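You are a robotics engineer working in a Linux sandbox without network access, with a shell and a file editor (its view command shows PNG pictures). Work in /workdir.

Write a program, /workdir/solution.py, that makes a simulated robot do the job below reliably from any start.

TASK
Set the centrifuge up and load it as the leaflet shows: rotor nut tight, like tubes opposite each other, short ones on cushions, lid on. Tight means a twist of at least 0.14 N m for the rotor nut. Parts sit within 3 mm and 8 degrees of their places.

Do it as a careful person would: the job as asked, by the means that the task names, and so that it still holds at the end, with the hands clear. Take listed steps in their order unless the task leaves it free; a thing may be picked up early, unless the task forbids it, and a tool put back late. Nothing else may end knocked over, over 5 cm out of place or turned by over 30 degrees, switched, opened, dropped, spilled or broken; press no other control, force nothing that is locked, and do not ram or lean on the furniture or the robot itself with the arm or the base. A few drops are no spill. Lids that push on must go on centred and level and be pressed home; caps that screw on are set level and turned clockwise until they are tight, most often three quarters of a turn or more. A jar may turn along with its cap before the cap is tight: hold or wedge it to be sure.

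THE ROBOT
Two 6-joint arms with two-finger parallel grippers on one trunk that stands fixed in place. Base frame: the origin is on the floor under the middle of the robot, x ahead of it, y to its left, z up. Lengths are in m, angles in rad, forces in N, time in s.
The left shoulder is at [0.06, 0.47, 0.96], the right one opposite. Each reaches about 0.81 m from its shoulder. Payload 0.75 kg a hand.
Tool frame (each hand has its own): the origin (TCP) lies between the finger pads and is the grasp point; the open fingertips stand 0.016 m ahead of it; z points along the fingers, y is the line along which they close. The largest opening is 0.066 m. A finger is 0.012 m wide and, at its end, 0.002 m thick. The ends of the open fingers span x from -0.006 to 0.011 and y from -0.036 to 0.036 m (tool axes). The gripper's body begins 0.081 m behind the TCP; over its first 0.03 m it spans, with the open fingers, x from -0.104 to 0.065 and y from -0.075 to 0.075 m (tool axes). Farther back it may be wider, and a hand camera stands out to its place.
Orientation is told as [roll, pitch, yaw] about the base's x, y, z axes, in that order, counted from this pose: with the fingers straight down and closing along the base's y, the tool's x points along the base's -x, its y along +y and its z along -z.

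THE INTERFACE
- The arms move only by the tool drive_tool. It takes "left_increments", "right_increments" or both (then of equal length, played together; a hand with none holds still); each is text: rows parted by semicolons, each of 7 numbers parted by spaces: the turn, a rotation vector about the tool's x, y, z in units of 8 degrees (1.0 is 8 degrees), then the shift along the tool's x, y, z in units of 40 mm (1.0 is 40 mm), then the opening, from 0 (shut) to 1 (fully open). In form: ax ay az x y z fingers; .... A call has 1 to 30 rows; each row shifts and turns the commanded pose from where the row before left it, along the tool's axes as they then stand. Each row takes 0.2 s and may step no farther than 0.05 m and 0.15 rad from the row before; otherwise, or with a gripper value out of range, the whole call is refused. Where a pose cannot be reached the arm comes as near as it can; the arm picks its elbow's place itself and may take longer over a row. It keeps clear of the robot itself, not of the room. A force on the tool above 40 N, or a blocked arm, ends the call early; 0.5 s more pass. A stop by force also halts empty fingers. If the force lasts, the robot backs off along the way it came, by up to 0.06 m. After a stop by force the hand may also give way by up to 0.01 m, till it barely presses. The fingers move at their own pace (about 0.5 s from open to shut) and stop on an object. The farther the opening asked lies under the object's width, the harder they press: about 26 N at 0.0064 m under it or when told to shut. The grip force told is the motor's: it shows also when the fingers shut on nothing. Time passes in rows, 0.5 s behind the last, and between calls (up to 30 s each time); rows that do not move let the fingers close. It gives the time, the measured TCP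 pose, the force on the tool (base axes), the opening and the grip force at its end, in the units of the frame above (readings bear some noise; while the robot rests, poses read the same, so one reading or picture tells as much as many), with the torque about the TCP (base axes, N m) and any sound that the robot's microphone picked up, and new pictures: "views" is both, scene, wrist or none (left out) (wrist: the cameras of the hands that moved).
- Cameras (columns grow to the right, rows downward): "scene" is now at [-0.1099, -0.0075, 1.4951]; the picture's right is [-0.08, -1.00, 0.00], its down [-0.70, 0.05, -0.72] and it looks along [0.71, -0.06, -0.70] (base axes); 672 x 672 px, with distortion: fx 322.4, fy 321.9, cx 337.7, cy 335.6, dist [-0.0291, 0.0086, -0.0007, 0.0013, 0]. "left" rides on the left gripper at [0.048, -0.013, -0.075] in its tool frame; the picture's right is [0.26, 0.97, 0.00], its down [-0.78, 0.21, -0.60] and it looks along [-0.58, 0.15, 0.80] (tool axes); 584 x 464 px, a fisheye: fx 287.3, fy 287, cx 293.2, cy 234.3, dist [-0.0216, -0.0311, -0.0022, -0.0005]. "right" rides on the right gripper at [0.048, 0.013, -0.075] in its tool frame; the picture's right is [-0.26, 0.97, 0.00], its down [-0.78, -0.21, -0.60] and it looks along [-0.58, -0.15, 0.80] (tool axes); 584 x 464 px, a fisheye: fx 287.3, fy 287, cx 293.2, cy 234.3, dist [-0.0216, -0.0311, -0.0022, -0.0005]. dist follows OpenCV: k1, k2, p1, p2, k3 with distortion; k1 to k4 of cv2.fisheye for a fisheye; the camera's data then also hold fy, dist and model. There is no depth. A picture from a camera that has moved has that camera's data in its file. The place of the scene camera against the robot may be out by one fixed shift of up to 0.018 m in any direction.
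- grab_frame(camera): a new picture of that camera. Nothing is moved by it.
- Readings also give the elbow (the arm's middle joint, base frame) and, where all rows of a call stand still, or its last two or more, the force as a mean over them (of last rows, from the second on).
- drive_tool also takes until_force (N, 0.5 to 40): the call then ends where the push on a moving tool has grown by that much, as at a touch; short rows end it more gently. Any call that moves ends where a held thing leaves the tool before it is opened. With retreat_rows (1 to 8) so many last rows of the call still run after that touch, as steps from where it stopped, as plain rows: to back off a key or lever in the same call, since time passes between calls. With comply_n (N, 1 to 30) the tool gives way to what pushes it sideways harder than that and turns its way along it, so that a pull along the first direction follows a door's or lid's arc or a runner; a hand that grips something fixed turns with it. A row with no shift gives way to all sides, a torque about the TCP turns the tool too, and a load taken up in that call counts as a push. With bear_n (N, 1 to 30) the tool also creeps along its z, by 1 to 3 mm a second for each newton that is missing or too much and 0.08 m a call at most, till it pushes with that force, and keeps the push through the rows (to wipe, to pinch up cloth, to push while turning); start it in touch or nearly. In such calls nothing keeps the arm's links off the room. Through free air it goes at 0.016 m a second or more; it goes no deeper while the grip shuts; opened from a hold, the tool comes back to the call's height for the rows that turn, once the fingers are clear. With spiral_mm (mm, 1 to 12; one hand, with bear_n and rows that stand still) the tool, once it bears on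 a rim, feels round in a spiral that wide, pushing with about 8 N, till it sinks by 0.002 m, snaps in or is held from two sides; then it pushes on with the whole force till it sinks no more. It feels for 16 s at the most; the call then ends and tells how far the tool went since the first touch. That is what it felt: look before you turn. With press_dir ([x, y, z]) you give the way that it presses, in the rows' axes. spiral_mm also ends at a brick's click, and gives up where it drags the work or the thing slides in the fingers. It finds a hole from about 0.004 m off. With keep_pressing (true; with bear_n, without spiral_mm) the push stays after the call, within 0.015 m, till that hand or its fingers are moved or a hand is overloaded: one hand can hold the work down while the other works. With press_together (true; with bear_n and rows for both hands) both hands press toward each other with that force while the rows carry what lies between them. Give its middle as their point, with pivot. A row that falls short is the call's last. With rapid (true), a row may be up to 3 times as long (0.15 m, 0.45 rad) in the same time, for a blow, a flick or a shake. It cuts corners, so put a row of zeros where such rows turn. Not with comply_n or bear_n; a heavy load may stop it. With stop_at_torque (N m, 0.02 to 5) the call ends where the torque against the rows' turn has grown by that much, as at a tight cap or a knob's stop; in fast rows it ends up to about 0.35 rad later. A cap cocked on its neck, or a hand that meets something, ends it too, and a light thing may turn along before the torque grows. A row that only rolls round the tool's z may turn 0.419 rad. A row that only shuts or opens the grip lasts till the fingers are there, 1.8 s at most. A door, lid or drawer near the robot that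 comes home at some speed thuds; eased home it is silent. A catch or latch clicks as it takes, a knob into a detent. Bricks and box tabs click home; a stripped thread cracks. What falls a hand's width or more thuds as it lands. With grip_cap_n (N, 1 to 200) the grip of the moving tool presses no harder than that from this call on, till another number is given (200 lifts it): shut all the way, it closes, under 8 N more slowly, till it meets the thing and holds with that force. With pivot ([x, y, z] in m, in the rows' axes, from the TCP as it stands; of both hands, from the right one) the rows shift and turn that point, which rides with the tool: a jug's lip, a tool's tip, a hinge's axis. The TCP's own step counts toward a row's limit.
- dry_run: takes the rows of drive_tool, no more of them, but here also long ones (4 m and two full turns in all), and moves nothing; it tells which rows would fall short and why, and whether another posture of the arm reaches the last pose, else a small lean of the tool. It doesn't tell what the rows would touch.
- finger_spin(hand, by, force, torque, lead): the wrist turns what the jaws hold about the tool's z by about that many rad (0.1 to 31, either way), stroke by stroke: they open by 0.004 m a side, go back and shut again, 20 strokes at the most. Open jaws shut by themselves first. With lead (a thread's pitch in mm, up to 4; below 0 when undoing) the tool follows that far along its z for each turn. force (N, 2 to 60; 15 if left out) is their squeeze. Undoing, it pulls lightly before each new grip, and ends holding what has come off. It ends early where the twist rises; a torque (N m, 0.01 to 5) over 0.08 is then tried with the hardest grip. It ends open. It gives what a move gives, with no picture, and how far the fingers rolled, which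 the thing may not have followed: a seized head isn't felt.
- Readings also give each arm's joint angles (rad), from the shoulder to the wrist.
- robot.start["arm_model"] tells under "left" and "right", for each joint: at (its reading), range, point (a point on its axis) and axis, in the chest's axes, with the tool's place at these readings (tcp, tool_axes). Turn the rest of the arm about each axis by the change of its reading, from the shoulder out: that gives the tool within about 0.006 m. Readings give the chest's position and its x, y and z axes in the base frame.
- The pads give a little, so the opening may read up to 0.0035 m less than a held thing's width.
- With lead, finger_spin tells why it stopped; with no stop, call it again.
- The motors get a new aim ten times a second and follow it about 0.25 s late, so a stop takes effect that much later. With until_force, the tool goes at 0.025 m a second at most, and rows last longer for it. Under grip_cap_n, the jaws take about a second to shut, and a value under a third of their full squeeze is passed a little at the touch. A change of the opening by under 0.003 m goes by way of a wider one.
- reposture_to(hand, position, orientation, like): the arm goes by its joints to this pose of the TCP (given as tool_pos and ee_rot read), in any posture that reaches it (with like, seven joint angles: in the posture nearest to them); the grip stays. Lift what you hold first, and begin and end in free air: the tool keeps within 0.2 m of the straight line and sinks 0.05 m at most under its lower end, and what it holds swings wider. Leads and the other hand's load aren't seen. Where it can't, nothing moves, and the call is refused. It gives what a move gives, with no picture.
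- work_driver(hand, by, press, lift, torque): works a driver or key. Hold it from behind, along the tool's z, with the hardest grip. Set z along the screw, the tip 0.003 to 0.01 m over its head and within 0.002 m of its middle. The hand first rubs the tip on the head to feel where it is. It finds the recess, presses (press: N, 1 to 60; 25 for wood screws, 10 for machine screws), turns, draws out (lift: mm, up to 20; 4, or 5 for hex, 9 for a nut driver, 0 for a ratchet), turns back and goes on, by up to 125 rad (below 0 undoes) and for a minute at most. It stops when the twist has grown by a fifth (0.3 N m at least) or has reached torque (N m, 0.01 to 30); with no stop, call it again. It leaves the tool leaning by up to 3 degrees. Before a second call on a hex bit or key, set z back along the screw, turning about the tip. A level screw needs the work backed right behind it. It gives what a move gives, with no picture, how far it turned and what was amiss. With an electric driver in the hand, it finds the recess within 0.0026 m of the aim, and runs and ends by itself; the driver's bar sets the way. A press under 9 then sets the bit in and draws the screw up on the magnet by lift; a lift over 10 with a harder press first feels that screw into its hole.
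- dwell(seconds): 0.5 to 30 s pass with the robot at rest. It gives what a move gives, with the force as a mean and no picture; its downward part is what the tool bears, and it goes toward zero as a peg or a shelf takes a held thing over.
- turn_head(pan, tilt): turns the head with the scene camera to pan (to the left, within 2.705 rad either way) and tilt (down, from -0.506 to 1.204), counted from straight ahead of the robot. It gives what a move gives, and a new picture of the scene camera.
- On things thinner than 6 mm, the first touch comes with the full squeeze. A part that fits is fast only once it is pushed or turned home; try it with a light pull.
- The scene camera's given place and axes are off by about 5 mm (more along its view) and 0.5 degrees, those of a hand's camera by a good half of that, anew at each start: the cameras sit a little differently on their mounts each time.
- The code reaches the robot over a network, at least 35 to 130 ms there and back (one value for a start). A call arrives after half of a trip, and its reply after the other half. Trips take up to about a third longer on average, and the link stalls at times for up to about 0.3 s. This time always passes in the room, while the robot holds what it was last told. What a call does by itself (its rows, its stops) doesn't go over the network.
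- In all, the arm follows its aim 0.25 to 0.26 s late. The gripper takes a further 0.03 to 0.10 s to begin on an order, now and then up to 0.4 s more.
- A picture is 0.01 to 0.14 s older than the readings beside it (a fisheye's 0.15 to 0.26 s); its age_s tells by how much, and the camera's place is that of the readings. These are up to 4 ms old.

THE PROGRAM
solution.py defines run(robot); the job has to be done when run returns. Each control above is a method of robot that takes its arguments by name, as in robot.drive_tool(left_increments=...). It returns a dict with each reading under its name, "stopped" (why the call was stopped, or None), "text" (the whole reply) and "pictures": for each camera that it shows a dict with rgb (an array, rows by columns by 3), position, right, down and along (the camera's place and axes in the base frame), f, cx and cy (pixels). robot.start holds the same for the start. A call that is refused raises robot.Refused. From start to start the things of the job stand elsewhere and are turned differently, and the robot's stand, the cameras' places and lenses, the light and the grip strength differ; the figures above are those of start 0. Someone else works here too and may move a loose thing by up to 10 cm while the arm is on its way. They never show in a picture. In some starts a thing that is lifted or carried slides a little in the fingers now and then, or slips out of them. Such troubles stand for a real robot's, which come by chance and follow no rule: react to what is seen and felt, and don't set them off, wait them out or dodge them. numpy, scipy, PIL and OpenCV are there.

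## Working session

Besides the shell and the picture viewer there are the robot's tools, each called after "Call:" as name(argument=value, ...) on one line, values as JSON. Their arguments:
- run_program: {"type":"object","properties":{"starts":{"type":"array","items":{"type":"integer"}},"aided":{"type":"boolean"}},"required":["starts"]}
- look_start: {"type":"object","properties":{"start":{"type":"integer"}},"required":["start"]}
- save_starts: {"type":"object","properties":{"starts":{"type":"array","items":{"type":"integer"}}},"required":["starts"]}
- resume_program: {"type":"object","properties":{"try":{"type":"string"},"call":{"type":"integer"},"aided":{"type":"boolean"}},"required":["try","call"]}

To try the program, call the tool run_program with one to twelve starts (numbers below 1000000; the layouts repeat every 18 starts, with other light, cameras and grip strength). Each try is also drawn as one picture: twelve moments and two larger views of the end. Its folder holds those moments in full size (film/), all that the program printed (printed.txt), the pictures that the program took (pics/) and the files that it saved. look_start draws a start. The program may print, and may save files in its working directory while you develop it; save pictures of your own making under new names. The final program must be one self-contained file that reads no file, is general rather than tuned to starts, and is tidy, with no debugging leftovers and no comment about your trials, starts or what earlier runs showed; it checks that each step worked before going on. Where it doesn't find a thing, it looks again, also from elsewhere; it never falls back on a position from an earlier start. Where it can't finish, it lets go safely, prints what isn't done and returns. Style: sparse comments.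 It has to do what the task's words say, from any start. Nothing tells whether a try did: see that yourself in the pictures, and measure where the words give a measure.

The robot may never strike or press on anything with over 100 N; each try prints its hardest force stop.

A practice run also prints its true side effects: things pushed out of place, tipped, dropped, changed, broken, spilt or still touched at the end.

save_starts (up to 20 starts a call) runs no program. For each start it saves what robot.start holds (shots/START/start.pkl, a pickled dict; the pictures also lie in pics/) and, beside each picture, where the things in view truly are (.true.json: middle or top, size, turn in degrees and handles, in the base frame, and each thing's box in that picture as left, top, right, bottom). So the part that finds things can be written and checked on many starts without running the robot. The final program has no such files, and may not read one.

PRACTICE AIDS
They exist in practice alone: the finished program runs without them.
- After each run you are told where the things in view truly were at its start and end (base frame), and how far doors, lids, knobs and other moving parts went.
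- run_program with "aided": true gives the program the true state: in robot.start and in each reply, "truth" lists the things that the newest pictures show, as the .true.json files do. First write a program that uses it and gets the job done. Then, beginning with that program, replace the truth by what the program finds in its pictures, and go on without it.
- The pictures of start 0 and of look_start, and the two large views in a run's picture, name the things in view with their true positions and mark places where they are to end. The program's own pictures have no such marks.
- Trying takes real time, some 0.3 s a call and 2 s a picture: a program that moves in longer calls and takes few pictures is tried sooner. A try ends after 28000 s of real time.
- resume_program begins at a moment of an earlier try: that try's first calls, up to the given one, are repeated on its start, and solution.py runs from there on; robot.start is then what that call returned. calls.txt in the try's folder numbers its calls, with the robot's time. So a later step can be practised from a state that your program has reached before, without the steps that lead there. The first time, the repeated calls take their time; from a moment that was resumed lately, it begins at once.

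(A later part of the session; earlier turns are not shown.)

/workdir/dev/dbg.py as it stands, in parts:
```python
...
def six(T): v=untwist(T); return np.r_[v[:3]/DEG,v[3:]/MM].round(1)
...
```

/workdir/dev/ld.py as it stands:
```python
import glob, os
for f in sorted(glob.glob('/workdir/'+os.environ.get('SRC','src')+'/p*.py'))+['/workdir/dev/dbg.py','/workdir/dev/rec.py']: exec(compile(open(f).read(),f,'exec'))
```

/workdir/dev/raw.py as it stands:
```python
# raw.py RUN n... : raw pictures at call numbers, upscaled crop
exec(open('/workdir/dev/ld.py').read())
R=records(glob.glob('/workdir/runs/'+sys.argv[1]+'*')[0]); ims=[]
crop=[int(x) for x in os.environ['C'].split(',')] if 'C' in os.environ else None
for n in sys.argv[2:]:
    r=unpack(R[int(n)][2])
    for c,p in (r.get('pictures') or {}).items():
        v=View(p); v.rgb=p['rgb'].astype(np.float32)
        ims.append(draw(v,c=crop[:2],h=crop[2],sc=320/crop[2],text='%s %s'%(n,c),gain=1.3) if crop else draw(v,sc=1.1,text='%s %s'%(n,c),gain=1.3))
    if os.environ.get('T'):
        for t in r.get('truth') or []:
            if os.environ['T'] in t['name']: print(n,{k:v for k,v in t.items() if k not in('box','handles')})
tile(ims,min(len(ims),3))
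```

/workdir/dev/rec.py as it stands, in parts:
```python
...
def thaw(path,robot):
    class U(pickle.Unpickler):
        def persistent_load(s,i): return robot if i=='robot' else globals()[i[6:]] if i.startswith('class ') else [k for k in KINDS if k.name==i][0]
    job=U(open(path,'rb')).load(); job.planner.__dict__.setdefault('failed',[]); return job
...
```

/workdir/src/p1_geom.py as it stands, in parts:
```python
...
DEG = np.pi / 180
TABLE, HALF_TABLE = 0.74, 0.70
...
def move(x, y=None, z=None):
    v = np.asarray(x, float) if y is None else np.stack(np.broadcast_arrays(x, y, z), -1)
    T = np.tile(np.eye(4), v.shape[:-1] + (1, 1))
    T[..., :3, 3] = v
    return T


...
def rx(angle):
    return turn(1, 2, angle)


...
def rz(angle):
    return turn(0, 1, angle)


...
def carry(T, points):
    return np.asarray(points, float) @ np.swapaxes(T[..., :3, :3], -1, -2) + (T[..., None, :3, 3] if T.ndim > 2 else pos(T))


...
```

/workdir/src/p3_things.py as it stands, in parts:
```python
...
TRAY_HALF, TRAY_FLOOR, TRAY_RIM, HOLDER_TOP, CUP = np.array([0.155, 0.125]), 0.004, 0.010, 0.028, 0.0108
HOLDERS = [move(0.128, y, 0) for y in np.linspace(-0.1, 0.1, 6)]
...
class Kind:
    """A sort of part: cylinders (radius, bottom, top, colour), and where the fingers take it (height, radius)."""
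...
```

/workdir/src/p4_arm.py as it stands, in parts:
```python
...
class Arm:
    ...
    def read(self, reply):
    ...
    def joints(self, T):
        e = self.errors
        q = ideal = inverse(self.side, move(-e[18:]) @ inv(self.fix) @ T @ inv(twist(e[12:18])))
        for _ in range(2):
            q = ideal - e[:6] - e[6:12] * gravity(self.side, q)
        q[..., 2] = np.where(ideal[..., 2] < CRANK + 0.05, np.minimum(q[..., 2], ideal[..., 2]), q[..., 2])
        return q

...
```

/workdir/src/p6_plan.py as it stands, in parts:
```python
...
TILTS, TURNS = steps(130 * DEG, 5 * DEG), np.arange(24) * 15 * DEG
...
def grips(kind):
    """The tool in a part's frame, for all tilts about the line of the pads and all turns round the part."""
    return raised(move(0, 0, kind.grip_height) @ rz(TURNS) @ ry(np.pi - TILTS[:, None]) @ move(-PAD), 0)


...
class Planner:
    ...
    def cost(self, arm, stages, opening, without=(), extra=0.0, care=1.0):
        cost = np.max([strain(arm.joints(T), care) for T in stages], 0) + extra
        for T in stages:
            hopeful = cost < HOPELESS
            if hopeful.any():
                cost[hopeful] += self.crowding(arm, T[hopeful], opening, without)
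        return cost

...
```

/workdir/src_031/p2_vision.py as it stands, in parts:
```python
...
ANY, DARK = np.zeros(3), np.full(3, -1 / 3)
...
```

```bash
cd /workdir; cat > dev/tip.py <<'E'
exec(open('/workdir/dev/ld.py').read())
def note(*a): pass
job=thaw(sorted(glob.glob('runs/032_start62/snap/*.pkl'))[0],None); b=job.bench; pl=job.planner; arm=job.arms[0]
b.parts=[]; tray0=b.trays[0]; print(six(tray0), six(b.machine.T))
CUPK=Kind('cup',0,None,[(0.013,0.004,0.028,DARK)],(0.021,0.013))
def tipped(tray,a):
    T=tray@move(0,TRAY_HALF[1],0)@rx(-a)@move(0,-TRAY_HALF[1],0)
    low=carry(T,[[0,0.125,0],[0,0.125,0.01],[0,0.113,0.028]])[...,2].min(-1)
    return move(0,0,TABLE-low)@T
G=grips(CUPK); ang=np.arange(0,161,10)*DEG
for dx,dy,dyaw in [(0,0,0),(0,0.06,0),(0,0.09,0),(0,0.12,0),(0,0.09,-20),(0,0.06,-20),(0,0.09,20),(0,0.12,20),(0.04,0.09,0)]:
    tray=move(dx,dy,0)@tray0@rz(dyaw*DEG)
    b.trays[0]=tray
    c0=pl.cost(arm,[tray@HOLDERS[0]@G],CUPK.opening)
    b.trays[0]=move(0,5,0)
    ok=c0<8; Gs=G[ok]; idx=np.argwhere(ok)
    C=np.array([pl.cost(arm,[tipped(tray,a)@HOLDERS[0]@Gs],0.026) for a in ang]); C[0]=c0[ok]
    q=np.array([arm.joints(tipped(tray,a)@HOLDERS[0]@Gs) for a in ang]); jump=abs(np.diff(q,axis=0)).max(-1)
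    C[1:]+=np.where(jump>0.7,50,0)
    cum=np.maximum.accumulate(C,0); s=''
    for k in (13,14,15,16):
        if ok.any():
            i=cum[k].argmin(); s+=' | %d: %.1f tilt %d turn %d'%(ang[k]/DEG+.5,cum[k,i],round(TILTS[idx[i,0]]/DEG),round(TURNS[idx[i,1]]/DEG))
    print(dx,dy,dyaw,ok.sum(),s,flush=True)
E
python3 dev/tip.py; T=cushion python3 dev/raw.py 032_start62 59 60 127 128 129 130 | grep "0\.5[67]" | cut -c1-200; grep -n "grab" runs/032_start62/calls.txt | sed -n '20,45p' | cut -c1-80
```

```text
[ -0.    0.   -0.3 439.3 253.  740. ] [  0.    0.    2.5 450.9 -18.  740. ]
0 0 0 94  | 130: inf tilt -40 turn 75 | 140: inf tilt -40 turn 75 | 150: inf tilt -40 turn 75 | 160: inf tilt -40 turn 75
0 0.06 0 244  | 130: 0.9 tilt 35 turn 15 | 140: 54.4 tilt 55 turn 15 | 150: 221.1 tilt 55 turn 15 | 160: inf tilt -50 turn 180
0 0.09 0 281  | 130: 0.4 tilt 45 turn 30 | 140: 1.9 tilt 50 turn 45 | 150: 102.2 tilt 60 turn 30 | 160: inf tilt -50 turn 180
0 0.12 0 309  | 130: 0.3 tilt 55 turn 45 | 140: 1.6 tilt 55 turn 45 | 150: inf tilt -50 turn 180 | 160: inf tilt -50 turn 180
0 0.09 -20 276  | 130: inf tilt -50 turn 180 | 140: inf tilt -50 turn 180 | 150: inf tilt -50 turn 180 | 160: inf tilt -50 turn 180
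0 0.06 -20 227  | 130: inf tilt -50 turn 180 | 140: inf tilt -50 turn 180 | 150: inf tilt -50 turn 180 | 160: inf tilt -50 turn 180
0 0.09 20 276  | 130: 0.3 tilt 35 turn 30 | 140: 1.3 tilt 50 turn 45 | 150: 101.2 tilt 55 turn 45 | 160: 513.4 tilt 55 turn 45
0 0.12 20 294  | 130: 0.3 tilt 35 turn 45 | 140: 0.7 tilt 50 turn 45 | 150: 53.3 tilt 60 turn 45 | 160: 408.1 tilt 60 turn 45
0.04 0.09 0 211  | 130: 0.8 tilt 45 turn 30 | 140: 50.4 tilt 50 turn 30 | 150: 104.0 tilt 60 turn 30 | 160: inf tilt -50 turn 180
60 {'name': 'tube cushion', 'centre': [0.565, 0.275, 0.754], 'size': [0.013, 0.013, 0.02], 'yaw': -144.0, 'tilt': 0, 'foot_top_z': [0.744, 0.764]}
127 {'name': 'tube cushion', 'centre': [0.571, 0.274, 0.754], 'size': [0.013, 0.013, 0.02], 'yaw': -145.0, 'tilt': 0, 'foot_top_z': [0.744, 0.764]}
128 {'name': 'tube cushion', 'centre': [0.571, 0.274, 0.754], 'size': [0.013, 0.013, 0.02], 'yaw': -145.0, 'tilt': 0, 'foot_top_z': [0.744, 0.764]}
129 {'name': 'tube cushion', 'centre': [0.571, 0.274, 0.754], 'size': [0.013, 0.013, 0.02], 'yaw': -145.0, 'tilt': 0, 'foot_top_z': [0.744, 0.764]}
130 {'name': 'tube cushion', 'centre': [0.571, 0.274, 0.754], 'size': [0.013, 0.013, 0.02], 'yaw': -145.0, 'tilt': 0, 'foot_top_z': [0.744, 0.764]}
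49:49 135.0 s grab_frame
51:51 137.4 s grab_frame
53:53 139.6 s grab_frame
55:55 142.4 s grab_frame
57:57 144.8 s grab_frame
60:60 167.1 s grab_frame
62:62 169.5 s grab_frame
72:72 184.5 s grab_frame
82:82 199.7 s grab_frame
90:90 213.0 s grab_frame
93:93 215.5 s grab_frame
104:104 231.8 s grab_frame
114:114 247.0 s grab_frame
122:122 259.8 s grab_frame
125:125 262.8 s grab_frame
128:128 266.4 s grab_frame
130:130 268.8 s grab_frame
136:136 276.1 s grab_frame
141:141 283.1 s grab_frame
144:144 285.7 s grab_frame
151:151 294.0 s grab_frame
156:156 301.3 s grab_frame
159:159 303.8 s grab_frame
166:166 311.9 s grab_frame
171:171 319.0 s grab_frame
174:174 321.5 s grab_frame
```

```bash
cd /workdir && cp -r src src_032 && wc -l src/*.py && cat mk.sh && cat src/p1_geom.py src/p2_vision.py
```

```text
   141 src/p1_geom.py
   267 src/p2_vision.py
   237 src/p3_things.py
   208 src/p4_arm.py
   171 src/p5_bench.py
   300 src/p6_plan.py
   286 src/p7_see.py
   307 src/p8_job.py
   215 src/p9_job.py
  2132 total
#!/bin/bash
cd /workdir; cat src/p*.py dev/dbg.py dev/rec.py $@ > solution.py; python3 -m py_compile solution.py && python3 -m pyflakes solution.py 2>/dev/null | head
"""Sets up and loads a bench centrifuge with two arms and their hand cameras.

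Poses are 4x4 matrices in the base frame. A part's origin is the middle of its foot, its z runs up its axis.
"""
import copy
import itertools

import cv2
import numpy as np
from scipy.optimize import least_squares, linear_sum_assignment
from scipy.spatial.distance import cdist
from scipy.spatial.transform import Rotation

MM = 0.001
DEG = np.pi / 180
TABLE, HALF_TABLE = 0.74, 0.70
UP = np.array([0.0, 0.0, 1.0])


class Trouble(Exception):
    """A step that did not work out."""


class Missing(Exception):
    """A thing that no search has turned up."""


# ---------------------------------------------------------------- poses

def move(x, y=None, z=None):
    v = np.asarray(x, float) if y is None else np.stack(np.broadcast_arrays(x, y, z), -1)
    T = np.tile(np.eye(4), v.shape[:-1] + (1, 1))
    T[..., :3, 3] = v
    return T


def turn(i, j, angle):
    T = np.tile(np.eye(4), np.shape(angle) + (1, 1))
    T[..., i, i] = T[..., j, j] = np.cos(angle)
    T[..., j, i] = np.sin(angle)
    T[..., i, j] = -T[..., j, i]
    return T


def rx(angle):
    return turn(1, 2, angle)


def ry(angle):
    return turn(2, 0, angle)


def rz(angle):
    return turn(0, 1, angle)


def inv(T):
    return np.linalg.inv(T)


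def pos(T):
    return T[..., :3, 3]


def axis(T):
    return T[..., :3, 2]


def norm(v):
    return np.linalg.norm(v, axis=-1)


def unit(v):
    return np.asarray(v, float) / (norm(v)[..., None] + 1e-12)


def wrap(angle, period=2 * np.pi):
    return (angle + period / 2) % period - period / 2


def carry(T, points):
    return np.asarray(points, float) @ np.swapaxes(T[..., :3, :3], -1, -2) + (T[..., None, :3, 3] if T.ndim > 2 else pos(T))


def twist(v):
    T = move(v[3:])
    T[:3, :3] = cv2.Rodrigues(np.array(v[:3], float))[0]
    return T


def untwist(T):
    return np.concatenate([Rotation.from_matrix(T[..., :3, :3]).as_rotvec(), pos(T)], -1)


def heading(T):
    return np.arctan2(T[1, 0], T[0, 0])


def along(point, direction):
    """The pose at a point with its z along a direction and its y level."""
    d = unit(direction)
    return move(point) @ rz(np.arctan2(d[1], d[0])) @ ry(np.arccos(np.clip(d[2], -1, 1)))


def aim(azimuth, tilt):
    """Fingers pointing down, then tilted toward an azimuth; the hand camera is on the low side."""
    return rz(azimuth) @ ry(np.pi - np.asarray(tilt, float))


# ---------------------------------------------------------------- kinematics

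SHOULDER = {'left': np.array([0.06, 0.47, 0.96]), 'right': np.array([0.06, -0.47, 0.96])}
MIRROR = {'left': -1, 'right': 1}
UPPER, FORE, HAND = np.array([0.05955, 0, 0.3]), 0.3, 0.1997
CRANK = np.arctan2(UPPER[0], UPPER[2])
LOW = np.array([-2.9, -1.7, CRANK + 0.1, -2.9, 0.15, -2.93])
HIGH = np.array([2.9, 1.205, 2.9, 2.9, 2.15, 2.93])


def forward(side, q):
    m, q = MIRROR[side], np.moveaxis(np.asarray(q, float), -1, 0)
    return (move(SHOULDER[side]) @ rz(m * q[0]) @ ry(q[1]) @ move(UPPER) @ ry(q[2]) @ move(0, 0, FORE)
            @ rz(m * q[3]) @ ry(q[4]) @ rz(m * q[5]) @ move(0, 0, HAND))


def inverse(side, T):
    """Joint angles for a pose; out of reach, the elbow's angle goes on falling below its limit."""
    m, upper = MIRROR[side], norm(UPPER)
    d = pos(T) - HAND * axis(T) - SHOULDER[side]
    c = (norm(d) ** 2 - upper ** 2 - FORE ** 2) / (2 * upper * FORE)
    bend = np.arccos(np.clip(c, -1, 1))
    pan = np.arctan2(d[..., 1], d[..., 0])
    lift = (np.arctan2(norm(d[..., :2]), d[..., 2]) - CRANK
            - np.arctan2(FORE * np.sin(bend), upper + FORE * np.cos(bend)))
    W = ry(-lift - bend - CRANK) @ rz(-pan) @ T
    return np.stack([m * pan, lift, bend + CRANK - 5 * np.maximum(c - 1, 0), m * np.arctan2(W[..., 1, 2], W[..., 0, 2]),
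                     np.arccos(np.clip(W[..., 2, 2], -1, 1)), m * np.arctan2(W[..., 2, 1], -W[..., 2, 0])], -1)


def slack(q):
    return np.minimum(q - LOW, HIGH - q).min(-1)


# ---------------------------------------------------------------- outlines
# An outline has a row for each point: place, direction of travel, and the mix of log colours that is higher on its left.

ANY, DARK = np.zeros(3), np.full(3, -1 / 3)
RED, BLUE, ORANGE = np.array([1, -1, 0]), np.array([-0.5, -0.5, 1]), np.array([1, 0, -1])
YELLOW, PURPLE, GREEN = np.array([0.5, 0.5, -1]), np.array([0.5, -1, 0.5]), np.array([-0.5, 1, -0.5])


def hoop(radius, z, count, colour):
    a = np.arange(count) * 2 * np.pi / count
    c, s, o = np.cos(a), np.sin(a), np.zeros(count)
    return np.column_stack([radius * c, radius * s, o + z, -s, c, o, np.tile(colour, (count, 1))])


def line(a, b, count, colour):
    a, b, t = np.array(a, float), np.array(b, float), (np.arange(count)[:, None] + 0.5) / count
    return np.column_stack([a + t * (b - a), np.tile([*unit(b - a), *colour], (count, 1))])


def placed(T, outline):
    return np.column_stack([carry(T, outline[:, :3]), outline[:, 3:6] @ T[:3, :3].T, outline[:, 6:]])


def behind(points, eye, radius, z0, z1):
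    """Which points an upright cylinder at the origin hides from the eye."""
    P = points[:, :3]
    d = eye - P
    t = (np.array([[z0], [z1]]) - P[:, 2]) / np.where(abs(d[:, 2]) < 1e-9, 1e-9, d[:, 2])
    enter, leave = np.clip(t.min(0), 0, 1), np.clip(t.max(0), 0, 1)
    nearest = np.clip(-(P[:, :2] * d[:, :2]).sum(1) / ((d[:, :2] ** 2).sum(1) + 1e-12), enter, leave)
    return (leave > enter) & (norm(P[:, :2] + nearest[:, None] * d[:, :2]) < radius)


def seen_through(points, eye, radius, z):
    P = points[:, :3]
    crossing = P + ((z - P[:, 2]) / (eye[2] - P[:, 2]))[:, None] * (eye - P)
    return norm(crossing[:, :2]) < radius


def cylinder(eye, radius, z0, z1, colour):
    count = int(np.clip(radius / 0.0004, 20, 60))
    top, foot = hoop(radius, z1, count, colour), hoop(radius, z0, count, colour)
    foot[:, 3:6] *= -1
    rims = []
    for rim, faces_eye in ((top, eye[2] > z1), (foot, eye[2] < z0)):
        rim[:, 3:6] *= 1 if faces_eye else -1
        rims.append(rim[(rim[:, :2] @ eye[:2] < radius ** 2) == faces_eye])
    away = norm(eye[:2])
    if away > 1.3 * radius:
        for sign, za, zb in ((1, z0, z1), (-1, z1, z0)):
            a = np.arctan2(eye[1], eye[0]) + sign * np.arccos(radius / away)
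            x, y = radius * np.cos(a), radius * np.sin(a)
            rims.append(line([x, y, za], [x, y, zb], int((z1 - z0) / 0.003) + 2, colour))
    return np.vstack(rims)


def stack(cylinders, marks=()):
    """The outline of cylinders on one axis, with rings marked on their top faces."""
    def outline(eye):
        found = []
        for i, piece in enumerate(cylinders):
            E = cylinder(eye, *piece)
            for radius, z0, z1, _ in cylinders[:i] + cylinders[i + 1:]:
                E = E[~behind(E, eye, radius + 0.3 * MM, z0 - 0.3 * MM, z1 + 0.3 * MM)]
            found.append(E)
        found += [hoop(radius, z, 20, colour) for radius, z, colour in marks if eye[2] - z > 0.35 * norm(eye)]
        return np.vstack(found)
    return outline


# ---------------------------------------------------------------- pictures

class Blob:
    """The middle and the half axes of a convex patch in a picture."""

    def __init__(self, points):
        m = cv2.moments(cv2.convexHull(np.asarray(points, np.float32)))
        self.area = m['m00'] + 1e-9
        self.middle = np.array([m['m10'], m['m01']]) / self.area
        values, vectors = np.linalg.eigh(np.array([[m['mu20'], m['mu11']], [m['mu11'], m['mu02']]]) / self.area)
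        self.axes = vectors * (2 * np.sqrt(abs(values))) @ vectors.T


class View:
    def __init__(self, picture, white=1.0):
        self.rgb = cv2.GaussianBlur(picture['rgb'].astype(np.float32) / np.float32(white), (0, 0), 0.7)
        self.size = np.array(self.rgb.shape[1::-1])
        self.fisheye, self.k = picture['model'] == 'fisheye', np.array(picture['dist'], float)
        self.f, self.c = np.array([picture['f'], picture['fy']]), np.array([picture['cx'], picture['cy']])
        u, _, vt = np.linalg.svd(np.column_stack([picture['right'], picture['down'], picture['along']]))
        self.T = move(picture['position'])
        self.T[:3, :3] = u @ vt
        self.blind = np.ones(self.rgb.shape[:2], np.uint8)
        self.blind[3:-3, 3:-3] = 0
        if self.fisheye:
            rows, columns = np.indices(self.blind.shape)
            self.blind[np.hypot(columns - self.c[0], rows - self.c[1]) > 280] = 1
        self.slopes, self.patches = None, {}

    def lens(self, X):
        k = self.k
        if self.fisheye:
            r = np.hypot(X[..., 0], X[..., 1]) + 1e-12
            t = np.minimum(np.arctan2(r, X[..., 2]), 1.3)
            return X[..., :2] * (t * np.polyval([*k[::-1], 1], t * t) / r)[..., None] * self.f + self.c
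        x, y = np.moveaxis(np.clip(X[..., :2] / np.maximum(X[..., 2:], 1e-3), -2, 2), -1, 0)
        r2 = x * x + y * y
        d = np.polyval([k[4], k[1], k[0], 1], r2)
        return np.stack([x * d + 2 * k[2] * x * y + k[3] * (r2 + 2 * x * x),
                         y * d + 2 * k[3] * x * y + k[2] * (r2 + 2 * y * y)], -1) * self.f + self.c

    def project(self, points):
        return self.lens((points - pos(self.T)) @ self.T[:3, :3])

    def ray(self, uv):
        m = (np.asarray(uv, float) - self.c) / self.f
        guess = m.copy()
        for _ in range(10):
            r = norm(guess)[..., None] + 1e-12
            X = np.concatenate([guess * np.sin(r) / r, np.cos(r)] if self.fisheye else [guess, r * 0 + 1], -1)
            guess = guess + m - (self.lens(X) - self.c) / self.f
        return unit(X) @ self.T[:3, :3].T

    def on_level(self, uv, z):
        d = self.ray(uv)
        return pos(self.T) + d * ((z - self.T[2, 3]) / np.minimum(d[..., 2:], -1e-3))

    def at(self, image, uv):
        i = np.clip(np.rint(uv).astype(int), 0, self.size - 1)
        return image[i[..., 1], i[..., 0]]

    def paint(self, image, hulls, grow=0):
        for points in hulls:
            hull = cv2.convexHull(np.rint(self.project(points) * 8).astype(np.int32))
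            cv2.fillConvexPoly(image, hull, 1, shift=3)
            if grow:
                cv2.polylines(image, [hull], True, 1, 2 * grow + 1, shift=3)
        return image

    def mask(self, hue):
        """Where the picture has a hue (in degrees from red toward blue) or, for None, is black."""
        log = np.log(self.rgb + 14)
        strength, angle = cv2.cartToPolar(log[..., 0] - log[..., 1], log[..., 2] - log[..., 1])
        if hue is None:
            grey, width = cv2.max(cv2.max(self.rgb[..., 0], self.rgb[..., 1]), self.rgb[..., 2]), 31 if self.fisheye else 7
            around = cv2.morphologyEx(cv2.resize(grey, None, fx=0.25, fy=0.25), cv2.MORPH_CLOSE, np.ones((width, width)))
            grey = grey / np.clip(cv2.resize(around, tuple(self.size)), 1, 170)
            found = (grey < 0.5) & (strength < 0.3) & (self.blind == 0)
            labels = cv2.connectedComponents(found.astype(np.uint8))[1]
            return (np.bincount(labels[found & (grey < 0.36)], minlength=labels.max() + 1) > 1)[labels]
        return (np.cos(angle - hue * DEG) > np.cos(22 * DEG)) & (strength > (0.42 if hue > 90 else 0.27)) & (self.blind == 0)

    def blobs(self, hue):
        if hue not in self.patches:
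            contours = cv2.findContours(self.mask(hue).astype(np.uint8), cv2.RETR_LIST, cv2.CHAIN_APPROX_SIMPLE)[0]
            self.patches[hue] = [Blob((c + [[0.4, 0], [-0.4, 0], [0, 0.4], [0, -0.4]]).reshape(-1, 2))
                                 for c in contours if cv2.contourArea(c, True) < -5]
        return self.patches[hue]

    def normals(self, E):
        uv = self.project(E[:, :3])
        t = unit(self.project(E[:, :3] + 1e-4 * E[:, 3:6]) - uv)
        return uv, np.column_stack([-t[:, 1], t[:, 0]])

    def outline(self, shape, T):
        E = placed(T, shape(carry(inv(T), pos(self.T))))
        return E[self.at(self.blind, self.project(E[:, :3])) == 0]

    def without(self, hulls):
        """The same picture, blind where some things stand in the way."""
        view = copy.copy(self)
        view.blind, view.slopes, view.patches = self.paint(self.blind.copy(), hulls, 2), None, {}
        return view

    def snap(self, uv, normal, colour, span):
        """The offset along each normal to the nearest strong edge of the right kind, and whether there is one."""
        s = np.arange(-span - 2.5, span + 2.51, 0.5)
        where = (uv[:, None] + s[:, None] * normal[:, None]).astype(np.float32)
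        rgb = cv2.remap(self.rgb, where, None, cv2.INTER_CUBIC, borderMode=cv2.BORDER_REPLICATE)
        log = np.log(np.maximum(rgb, 0) + 14)
        fall, s, i = log[:, :-2] - log[:, 2:], s[1:-1], np.arange(len(uv))
        fall = np.where(colour.any(1)[:, None], (fall * colour[:, None]).sum(2), abs(fall).mean(2))
        peak, inner = np.zeros_like(fall), fall[:, 3:-3]
        peak[:, 3:-3] = inner * ((inner >= fall[:, 4:-2]) & (inner >= fall[:, 2:-4]))
        j = np.clip((np.minimum(peak, 0.2) * np.exp(-0.75 * (s / span) ** 2)).argmax(1), 3, len(s) - 4)
        strong, steep = peak[i, j] > 0.03, norm(rgb[:, 2:] - rgb[:, :-2])
        j += np.stack([steep[i, j + k] for k in range(-2, 3)]).argmax(0) - 2
        a, b, c = steep[i, j - 1], steep[i, j], steep[i, j + 1]
        offset = s[j] + 0.5 * np.clip(0.5 * (a - c) / np.minimum(a - 2 * b + c, -1e-6), -1, 1)
        return offset, strong & (self.at(self.blind, uv + offset[:, None] * normal) == 0)

    def agreement(self, E, motions, by_length):
        """How well an outline lies on blurred edges of the picture after each of many rigid motions.

        By length, each pixel of the outline gains on an edge and loses off one."""
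        if self.slopes is None:
            log = cv2.GaussianBlur(np.log(self.rgb + 14), (0, 0), 2.0 if self.fisheye else 1.2)
            self.slopes = np.stack(np.gradient(log, axis=(1, 0)), 2) * (self.blind == 0)[..., None, None]
        points = carry(motions, E[:, :3])
        uv = self.project(points)
        run = self.project(points + 1e-4 * (carry(motions, E[:, 3:6]) - pos(motions)[:, None])) - uv
        slope, t = self.at(self.slopes, uv), unit(run)
        fall = slope[..., 0, :] * t[..., 1:] - slope[..., 1, :] * t[..., :1]
        fall = np.where(E[:, 6:].any(1), (fall * E[:, 6:]).sum(-1), abs(fall).mean(-1) * (1 if by_length else 0.6))
        if by_length:
            return ((0.08 * np.tanh(fall / 0.08) - 0.02) * norm(run) / 0.3).sum(1)
        return np.clip(fall, -0.04, 0.06).sum(1)


def grid(*ranges):
    """All twists made of the given values for the three turns and three shifts."""
    v = np.array(list(itertools.product(*map(np.atleast_1d, ranges))), float)
    T = move(v[:, 3:])
    T[:, :3, :3] = Rotation.from_rotvec(v[:, :3]).as_matrix()
    return T


def steps(reach, step):
    return np.arange(-round(reach / step), round(reach / step) + 1) * step


def search(views, shape, T, twists, about=None, sigma=None):
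    """The best of many poses round a given one; with sigma, far ones must earn their distance."""
    about = T if about is None else about
    if not views:
        return T
    motions = about @ twists @ inv(about)
    outlines = [view.outline(shape, T) for view in views]
    stride = 1 + sum(map(len, outlines)) // 130 if len(motions) > 2000 and sigma is None else 1
    score = np.concatenate([sum(view.agreement(E[::stride], motions[i:i + 1000], sigma is not None) for view, E in zip(views, outlines))
                            for i in range(0, len(motions), 1000)])
    if sigma is not None:
        score -= 0.07 * ((untwist(twists) / sigma) ** 2).sum(1)
    return motions[score.argmax()] @ T


def fit(views, shape, T, sigma, about=None, spans=(6, 4, 3, 2, 2), prior=None):
    """Moves a shape onto the edges in the pictures. Returns its pose and the share of its outline that was matched."""
    prior = T if prior is None else prior
    about = prior if about is None else about
    sigma, rest = np.maximum(sigma, 1e-6), inv(about) @ prior
    x, matched = untwist(inv(about) @ T @ inv(rest)), 0.0
    for span in spans:
        T = about @ twist(x) @ rest
        nudges = np.array([about @ twist(x + d) @ rest @ inv(T) for d in 1e-5 * np.eye(6)])
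        J, r, visible = [np.zeros((0, 6))], [np.zeros(0)], 0
        for view in views:
            E = view.outline(shape, T)
            if len(E):
                uv, normal = view.normals(E)
                offset, found = view.snap(uv, normal, E[:, 6:], span)
                J.append(((view.project(carry(nudges, E[:, :3])) - uv) * normal).sum(2).T[found] / 1e-5)
                r.append(offset[found])
                visible += len(E)
        J, r, d = np.vstack(J), np.concatenate(r), np.zeros(6)
        for k in range(6):
            w = 4 / (1 + ((J @ d - r) / max(0.7, span / (1 + k / 2))) ** 2) ** 2
            d = np.linalg.solve(J.T @ (J * w[:, None]) + np.diag(sigma ** -2), J.T @ (w * r) - x / sigma ** 2)
        x = x + d
        matched = (abs(J @ d - r) < 1).sum() / max(visible, 15)
    return about @ twist(x) @ rest, matched


def spread(turns, shifts):
    return np.concatenate([np.broadcast_to(turns, 3) * DEG, np.broadcast_to(shifts, 3) * MM])
```

```bash
cd /workdir && cat src/p3_things.py
```

```text
# ---------------------------------------------------------------- the hand

STROKE, PAD = 0.066, np.array([0.0037, 0, 0.0115])
# Sections of a finger, in mm: z, the span of x, and the span of y counted outward from half the opening.
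FINGER = np.array([[16.5, -1, 8.5, -0.6, 1.5], [0, -7, 12, 1, 8.6], [-18, -13.5, 15.5, 2.8, 16.3], [-36, -20, 19, 4.5, 24],
                   [-48, -24.5, 28, 5, 28], [-57, -27, 27, 6, 28], [-81, -22, 22, 6, 28]]) * MM
FINGER_EDGES = np.array([[[-2.2, -0.25, 12.0], [-24.9, 6.0, -50.8]], [[3.05, -0.63, 15.34], [0.09, -0.61, 15.48]],
                         [[15.5, 17.0, -19.4], [8.57, 2.24, 15.2]], [[0.51, 1.87, -7.15], [-14.0, 5.8, -47.5]],
                         [[6.53, 3.76, -23.7], [3.19, 1.79, -5.76]]]) * MM


def finger_outline(eye):
    found = []
    for sign in (1, -1):
        for (a, b), count in zip((FINGER_EDGES + [0, STROKE / 2, 0]) * [1, sign, 1], (20, 5, 16, 14, 10)):
            found.append(line(a, b, count, sign * DARK))
    return np.vstack(found)


def finger_hulls(opening):
    corners = np.array([[[x, y + opening / 2, z] for x in (x0, x1) for y in (y0, y1)] for z, x0, x1, y0, y1 in FINGER])
    return [corners[i:i + 2].reshape(-1, 3) * [1, sign, 1] for i in range(len(FINGER) - 1) for sign in (1, -1)]


def body_boxes(side):
    y = 14.5 * MIRROR[side]
    return np.array([[[-24, -75, -111], [24, 75, -81]], [[24, y - 12, -98], [67, y + 12, -71]],
                     [[-104, -32, -145], [-50, 32, -103]], [[-50, -24, -145], [34, 24, -111]],
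                     [[-36, -36, -235], [36, 36, -145]]]) * MM


def hand_hulls(side, opening):
    return finger_hulls(opening) + [np.array(list(itertools.product(*box.T))) for box in body_boxes(side)]


def hand_points(side, opening):
    """Points on the hand's surface, closer together toward the fingertips."""
    found = []
    for z in np.array([16.5, 11, 4, -4, -13, -23, -34, -46, -58, -70]) * MM:
        x0, x1, y0, y1 = (np.interp(-z, -FINGER[:, 0], column) for column in FINGER.T[1:])
        found += [[x, sign * (y + opening / 2), z] for x in np.linspace(x0, x1, int((x1 - x0) / 0.012) + 3)
                  for y in (y0, y1) for sign in (1, -1)]
    for low, high in body_boxes(side):
        P = np.array(list(itertools.product(*(np.linspace(a, b, int((b - a) / 0.022) + 2) for a, b in zip(low, high)))))
        found += list(P[((P == low) | (P == high)).any(1)])
    return np.array(found)


# ---------------------------------------------------------------- the centrifuge, from its spindle's axis at the table

DECK, LEDGE, BOWL_FLOOR, BASE_TOP, SHAFT_TOP, STUD_TOP = 0.1007, 0.0944, 0.0308, 0.0418, 0.088, 0.108
RECESS, BOWL, BASE = 0.1052, 0.0969, 0.0236
BODY_MIDDLE, BODY_HALF = np.array([-0.025, 0]), np.array([0.145, 0.12])
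BODY_CORNERS = np.array(list(itertools.product(*zip(BODY_MIDDLE - BODY_HALF, BODY_MIDDLE + BODY_HALF), (0, DECK))))


def rim_outline(eye):
    recess, ledge = hoop(RECESS, DECK, 90, DARK), hoop(BOWL, LEDGE, 90, DARK)
    return np.vstack([recess[recess[:, :2] @ eye[:2] < 0.9 * RECESS ** 2],
                      ledge[(ledge[:, :2] @ eye[:2] < 0.9 * BOWL ** 2) & seen_through(ledge, eye, RECESS - 2 * MM, DECK)]])


def label_outline(eye):
    corners = [[x, y, DECK] for x, y in ((-0.158, -0.1047), (-0.1184, -0.1047), (-0.1184, 0.1047), (-0.158, 0.1047))]
    return np.vstack([line(corners[i], corners[(i + 1) % 4], (8, 30)[i % 2], DARK) for i in range(4)])


def deck_outline(eye):
    return np.vstack([rim_outline(eye), label_outline(eye)])


def machine_outline(eye):
    inside = np.vstack([hoop(BOWL, BOWL_FLOOR, 90, -DARK), cylinder(eye, BASE, BOWL_FLOOR, BASE_TOP, DARK)])
    inside = inside[seen_through(inside, eye, RECESS - 2 * MM, DECK) & seen_through(inside, eye, BOWL - 2 * MM, LEDGE)]
    return np.vstack([deck_outline(eye), inside])


def machine_gap(P):
    r, z = norm(P[:, :2]), P[:, 2]
    body = box_gap(*(abs(P[:, :2] - BODY_MIDDLE) - BODY_HALF).T, z - DECK)
    hollow = np.minimum(box_gap(r - BOWL, BOWL_FLOOR - z), box_gap(r - RECESS, LEDGE - z))
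    spindle = [box_gap(r - radius, z - top) for radius, top in ((BASE, BASE_TOP), (0.0064, SHAFT_TOP), (0.003, STUD_TOP))]
    return np.min([np.maximum(body, -hollow), *spindle], 0)


# ---------------------------------------------------------------- the leaflet, from the middle of its lower edge

CARD_HALF, CARD_HEIGHT, CARD_LEAN = 0.21, 0.312, ry(20 * DEG)


def leaflet_outline(eye):
    corners = carry(CARD_LEAN, [[0, y * CARD_HALF, z * CARD_HEIGHT] for y, z in ((-1, 0), (-1, 1), (1, 1), (1, 0))])
    return np.vstack([line(corners[i], corners[(i + 1) % 4], 25, ORANGE if i == 3 else -DARK) for i in range(4)])


def leaflet_gap(P):
    x, y, z = (P @ CARD_LEAN[:3, :3]).T
    return box_gap(-x, abs(y) - CARD_HALF, z - CARD_HEIGHT)


# ---------------------------------------------------------------- the rotor, with a hole on its x axis

HUB, HUB_TOP, LEAN = 0.0185, 0.040, 30 * DEG
ROTOR_FOOT, ROTOR_TURN = BASE_TOP + 0.010, 30 * DEG
MOUTH = move(0.0519, 0, 0.0363) @ ry(-LEAN)


def rotor_outline(eye):
    def side(point):
        return point * [1, 0, 1] - [0, point[0] * np.tan(30 * DEG), 0], point + [0, point[0] * np.tan(30 * DEG), 0]

    crest, skirt = carry(MOUTH, [[0.0196, 0, 0], [0.0196, 0, -0.014]])
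    found = [hoop(HUB, HUB_TOP, 36, ANY)]
    for k in range(6):
        facet = rz(k * 60 * DEG)
        local = carry(inv(facet), eye)
        x, _, z = carry(inv(MOUTH), local)
        pieces = [line(*side(np.array([0.0059, 0, HUB_TOP])), 3, ANY)]
        if x > 0.0196:
            pieces.append(line(*side(skirt), 14, BLUE))
        elif z > 0.01:
            pieces.append(line(*side(crest), 14, BLUE))
        if z > 0.35 * norm(local - pos(MOUTH)):
            hole = placed(MOUTH, hoop(0.0102, 0, 24, ANY))
            pieces.append(hole[~behind(hole, local, HUB + MM, 0.02, HUB_TOP)])
        found.append(placed(facet, np.vstack(pieces)))
    return np.vstack(found)


def rotor_gap(P):
    r, z = norm(P[:, :2]), P[:, 2]
    out = np.max(abs(P[:, :2] @ [[1, 0.5, -0.5], [0, 0.866, 0.866]]), 1)
    funnel = np.maximum((z - MOUTH[2, 3] - (out - MOUTH[0, 3]) * np.tan(LEAN)) * np.cos(LEAN), z - 0.046)
    return np.minimum(np.max([funnel, out - 0.076, -z], 0), np.max([r - HUB, z - HUB_TOP, -z], 0))


# ---------------------------------------------------------------- the trays

TRAY_HALF, TRAY_FLOOR, TRAY_RIM, HOLDER_TOP, CUP = np.array([0.155, 0.125]), 0.004, 0.010, 0.028, 0.0108
HOLDERS = [move(0.128, y, 0) for y in np.linspace(-0.1, 0.1, 6)]


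def tray_outline(eye):
    corners = [[x * TRAY_HALF[0], y * TRAY_HALF[1], TRAY_RIM] for x, y in ((-1, -1), (1, -1), (1, 1), (-1, 1))]
    return np.vstack([line(corners[i], corners[(i + 1) % 4], 25, ORANGE) for i in range(4)]
                     + [placed(T, hoop(CUP, HOLDER_TOP, 12, DARK)) for T in HOLDERS])


def tray_gap(P):
    rim = box_gap(abs((abs(P[:, :2]) - TRAY_HALF).max(1) + 2 * MM) - 2 * MM, P[:, 2] - TRAY_RIM)
    off = np.hypot(P[:, 0] - HOLDERS[0][0, 3], P[:, 1] - np.clip(P[:, 1] - wrap(P[:, 1] - 0.02, 0.04), -0.1, 0.1))
    return np.minimum(rim, box_gap(off - 0.0133, P[:, 2] - HOLDER_TOP))


def box_gap(*beyond):
    return norm(np.maximum(np.stack(beyond, -1), 0)) + np.minimum(np.max(beyond, 0), 0)


# ---------------------------------------------------------------- the parts

class Kind:
    """A sort of part: cylinders (radius, bottom, top, colour), and where the fingers take it (height, radius)."""

    def __init__(self, name, count, hue, cylinders, grip, marks=(), outline=None, lies=False, gape=0.010):
        self.name, self.count, self.hue, self.cylinders, self.lies = name, count, hue, cylinders, lies
        self.grip_height, self.grip_radius = grip
        self.opening = 2 * self.grip_radius + gape
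        self.outline = outline or stack(cylinders, marks)
        self.radius, self.length = max(c[0] for c in cylinders), max(c[2] for c in cylinders)
        self.hulls = [np.vstack([hoop(r, z, 12, ANY)[:, :3] for z in (z0, z1)]) for r, z0, z1, _ in cylinders]
        self.patch = np.vstack([hull for hull, c in zip(self.hulls, cylinders) if c[3].any()])
        self.middle = np.array([0, 0, (self.patch[:, 2].min() + self.patch[:, 2].max()) / 2])

    def gap(self, P):
        if self is ROTOR:
            return rotor_gap(P)
        r, z = norm(P[:, :2]), P[:, 2]
        return np.min([box_gap(r - radius, z - z1, z0 - z) for radius, z0, z1, _ in self.cylinders], 0)


def tube(name, hue, colour, length):
    glass, cap, tip = (0.0063, 0.002, length - 0.016, ANY), (0.0079, length - 0.016, length, colour), 0.0058

    def outline(eye):
        E, ball = stack([glass, cap])(eye), placed(along(tip * UP, eye - tip * UP), hoop(tip, 0, 24, ANY))
        return np.vstack([E[E[:, 2] > 0.008], ball[(ball[:, 2] < tip + 0.1 * MM) & ~behind(ball, eye, *cap[:3])]])

    return Kind(name, 2, hue, [glass, cap], (length - 0.007, 0.0079), outline=outline, lies=True)


KNOB = [(0.0100, 0.035, 0.0465, ANY), (0.0158, 0.0465, 0.060, DARK)]


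def lid_outline(eye):
    rims = np.vstack([hoop(0.1034, 0.035, 70, ANY), hoop(0.1024, 0, 70, ANY)])
    return np.vstack([stack(KNOB)(eye), rims[~behind(rims, eye, 0.018, 0.035, 0.062)]])


RING = Kind('damper ring', 1, -41, [(0.0177, 0, 0.010, ORANGE)], (0.006, 0.0177), [(0.0077, 0.010, ANY)])
ROTOR = Kind('rotor', 1, 120, [(0.080, 0.032, 0.048, BLUE)], (0.034, HUB), outline=rotor_outline)
NUT = Kind('rotor nut', 1, None, [(0.0141, 0.0035, 0.0165, DARK)], (0.011, 0.0141),
           [(0.0078, 0.0175, ORANGE), (0.0034, 0.0175, DARK)])
SLEEVE = Kind('sleeve', 6, 4, [(0.0092, 0.0018, 0.0573, RED), (0.0115, 0.0573, 0.066, RED)], (0.062, 0.0115),
              [(0.0082, 0.066, DARK)], lies=True)
CUSHION = Kind('cushion', 2, None, [(0.0065, 0.0007, 0.0197, DARK)], (0.017, 0.0065), lies=True, gape=0.007)
GREEN_TUBE = tube('green tube', -148, GREEN, 0.0627)
PURPLE_TUBE = tube('purple tube', 57, PURPLE, 0.0827)
YELLOW_TUBE = tube('yellow tube', -84, YELLOW, 0.0827)
LID = Kind('lid', 1, None, [(0.1034, 0, 0.035, ANY)] + KNOB, (0.054, 0.0158), outline=lid_outline)
TUBES = [GREEN_TUBE, YELLOW_TUBE, PURPLE_TUBE]
KINDS = [ROTOR, SLEEVE, RING, LID, NUT, YELLOW_TUBE, PURPLE_TUBE, GREEN_TUBE, CUSHION]


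def collar_outline(eye):
    E = SLEEVE.outline(eye)
    return E[E[:, 2] > 0.06]


class Part:
    def __init__(self, kind, T):
        self.kind, self.T, self.seated = kind, T, False

    def middle(self):
        return carry(self.T, self.kind.middle)

    def lying(self):
        return axis(self.T)[2] < 0.7

    def hulls(self):
        return [carry(self.T, hull) for hull in self.kind.hulls]

    def outline(self, eye):
        """What a resting part is found by: of a standing tube, the cap alone."""
        E = self.kind.outline(eye)
        return E[E[:, 6:].any(1)] if self.kind in TUBES and not self.lying() else E
```

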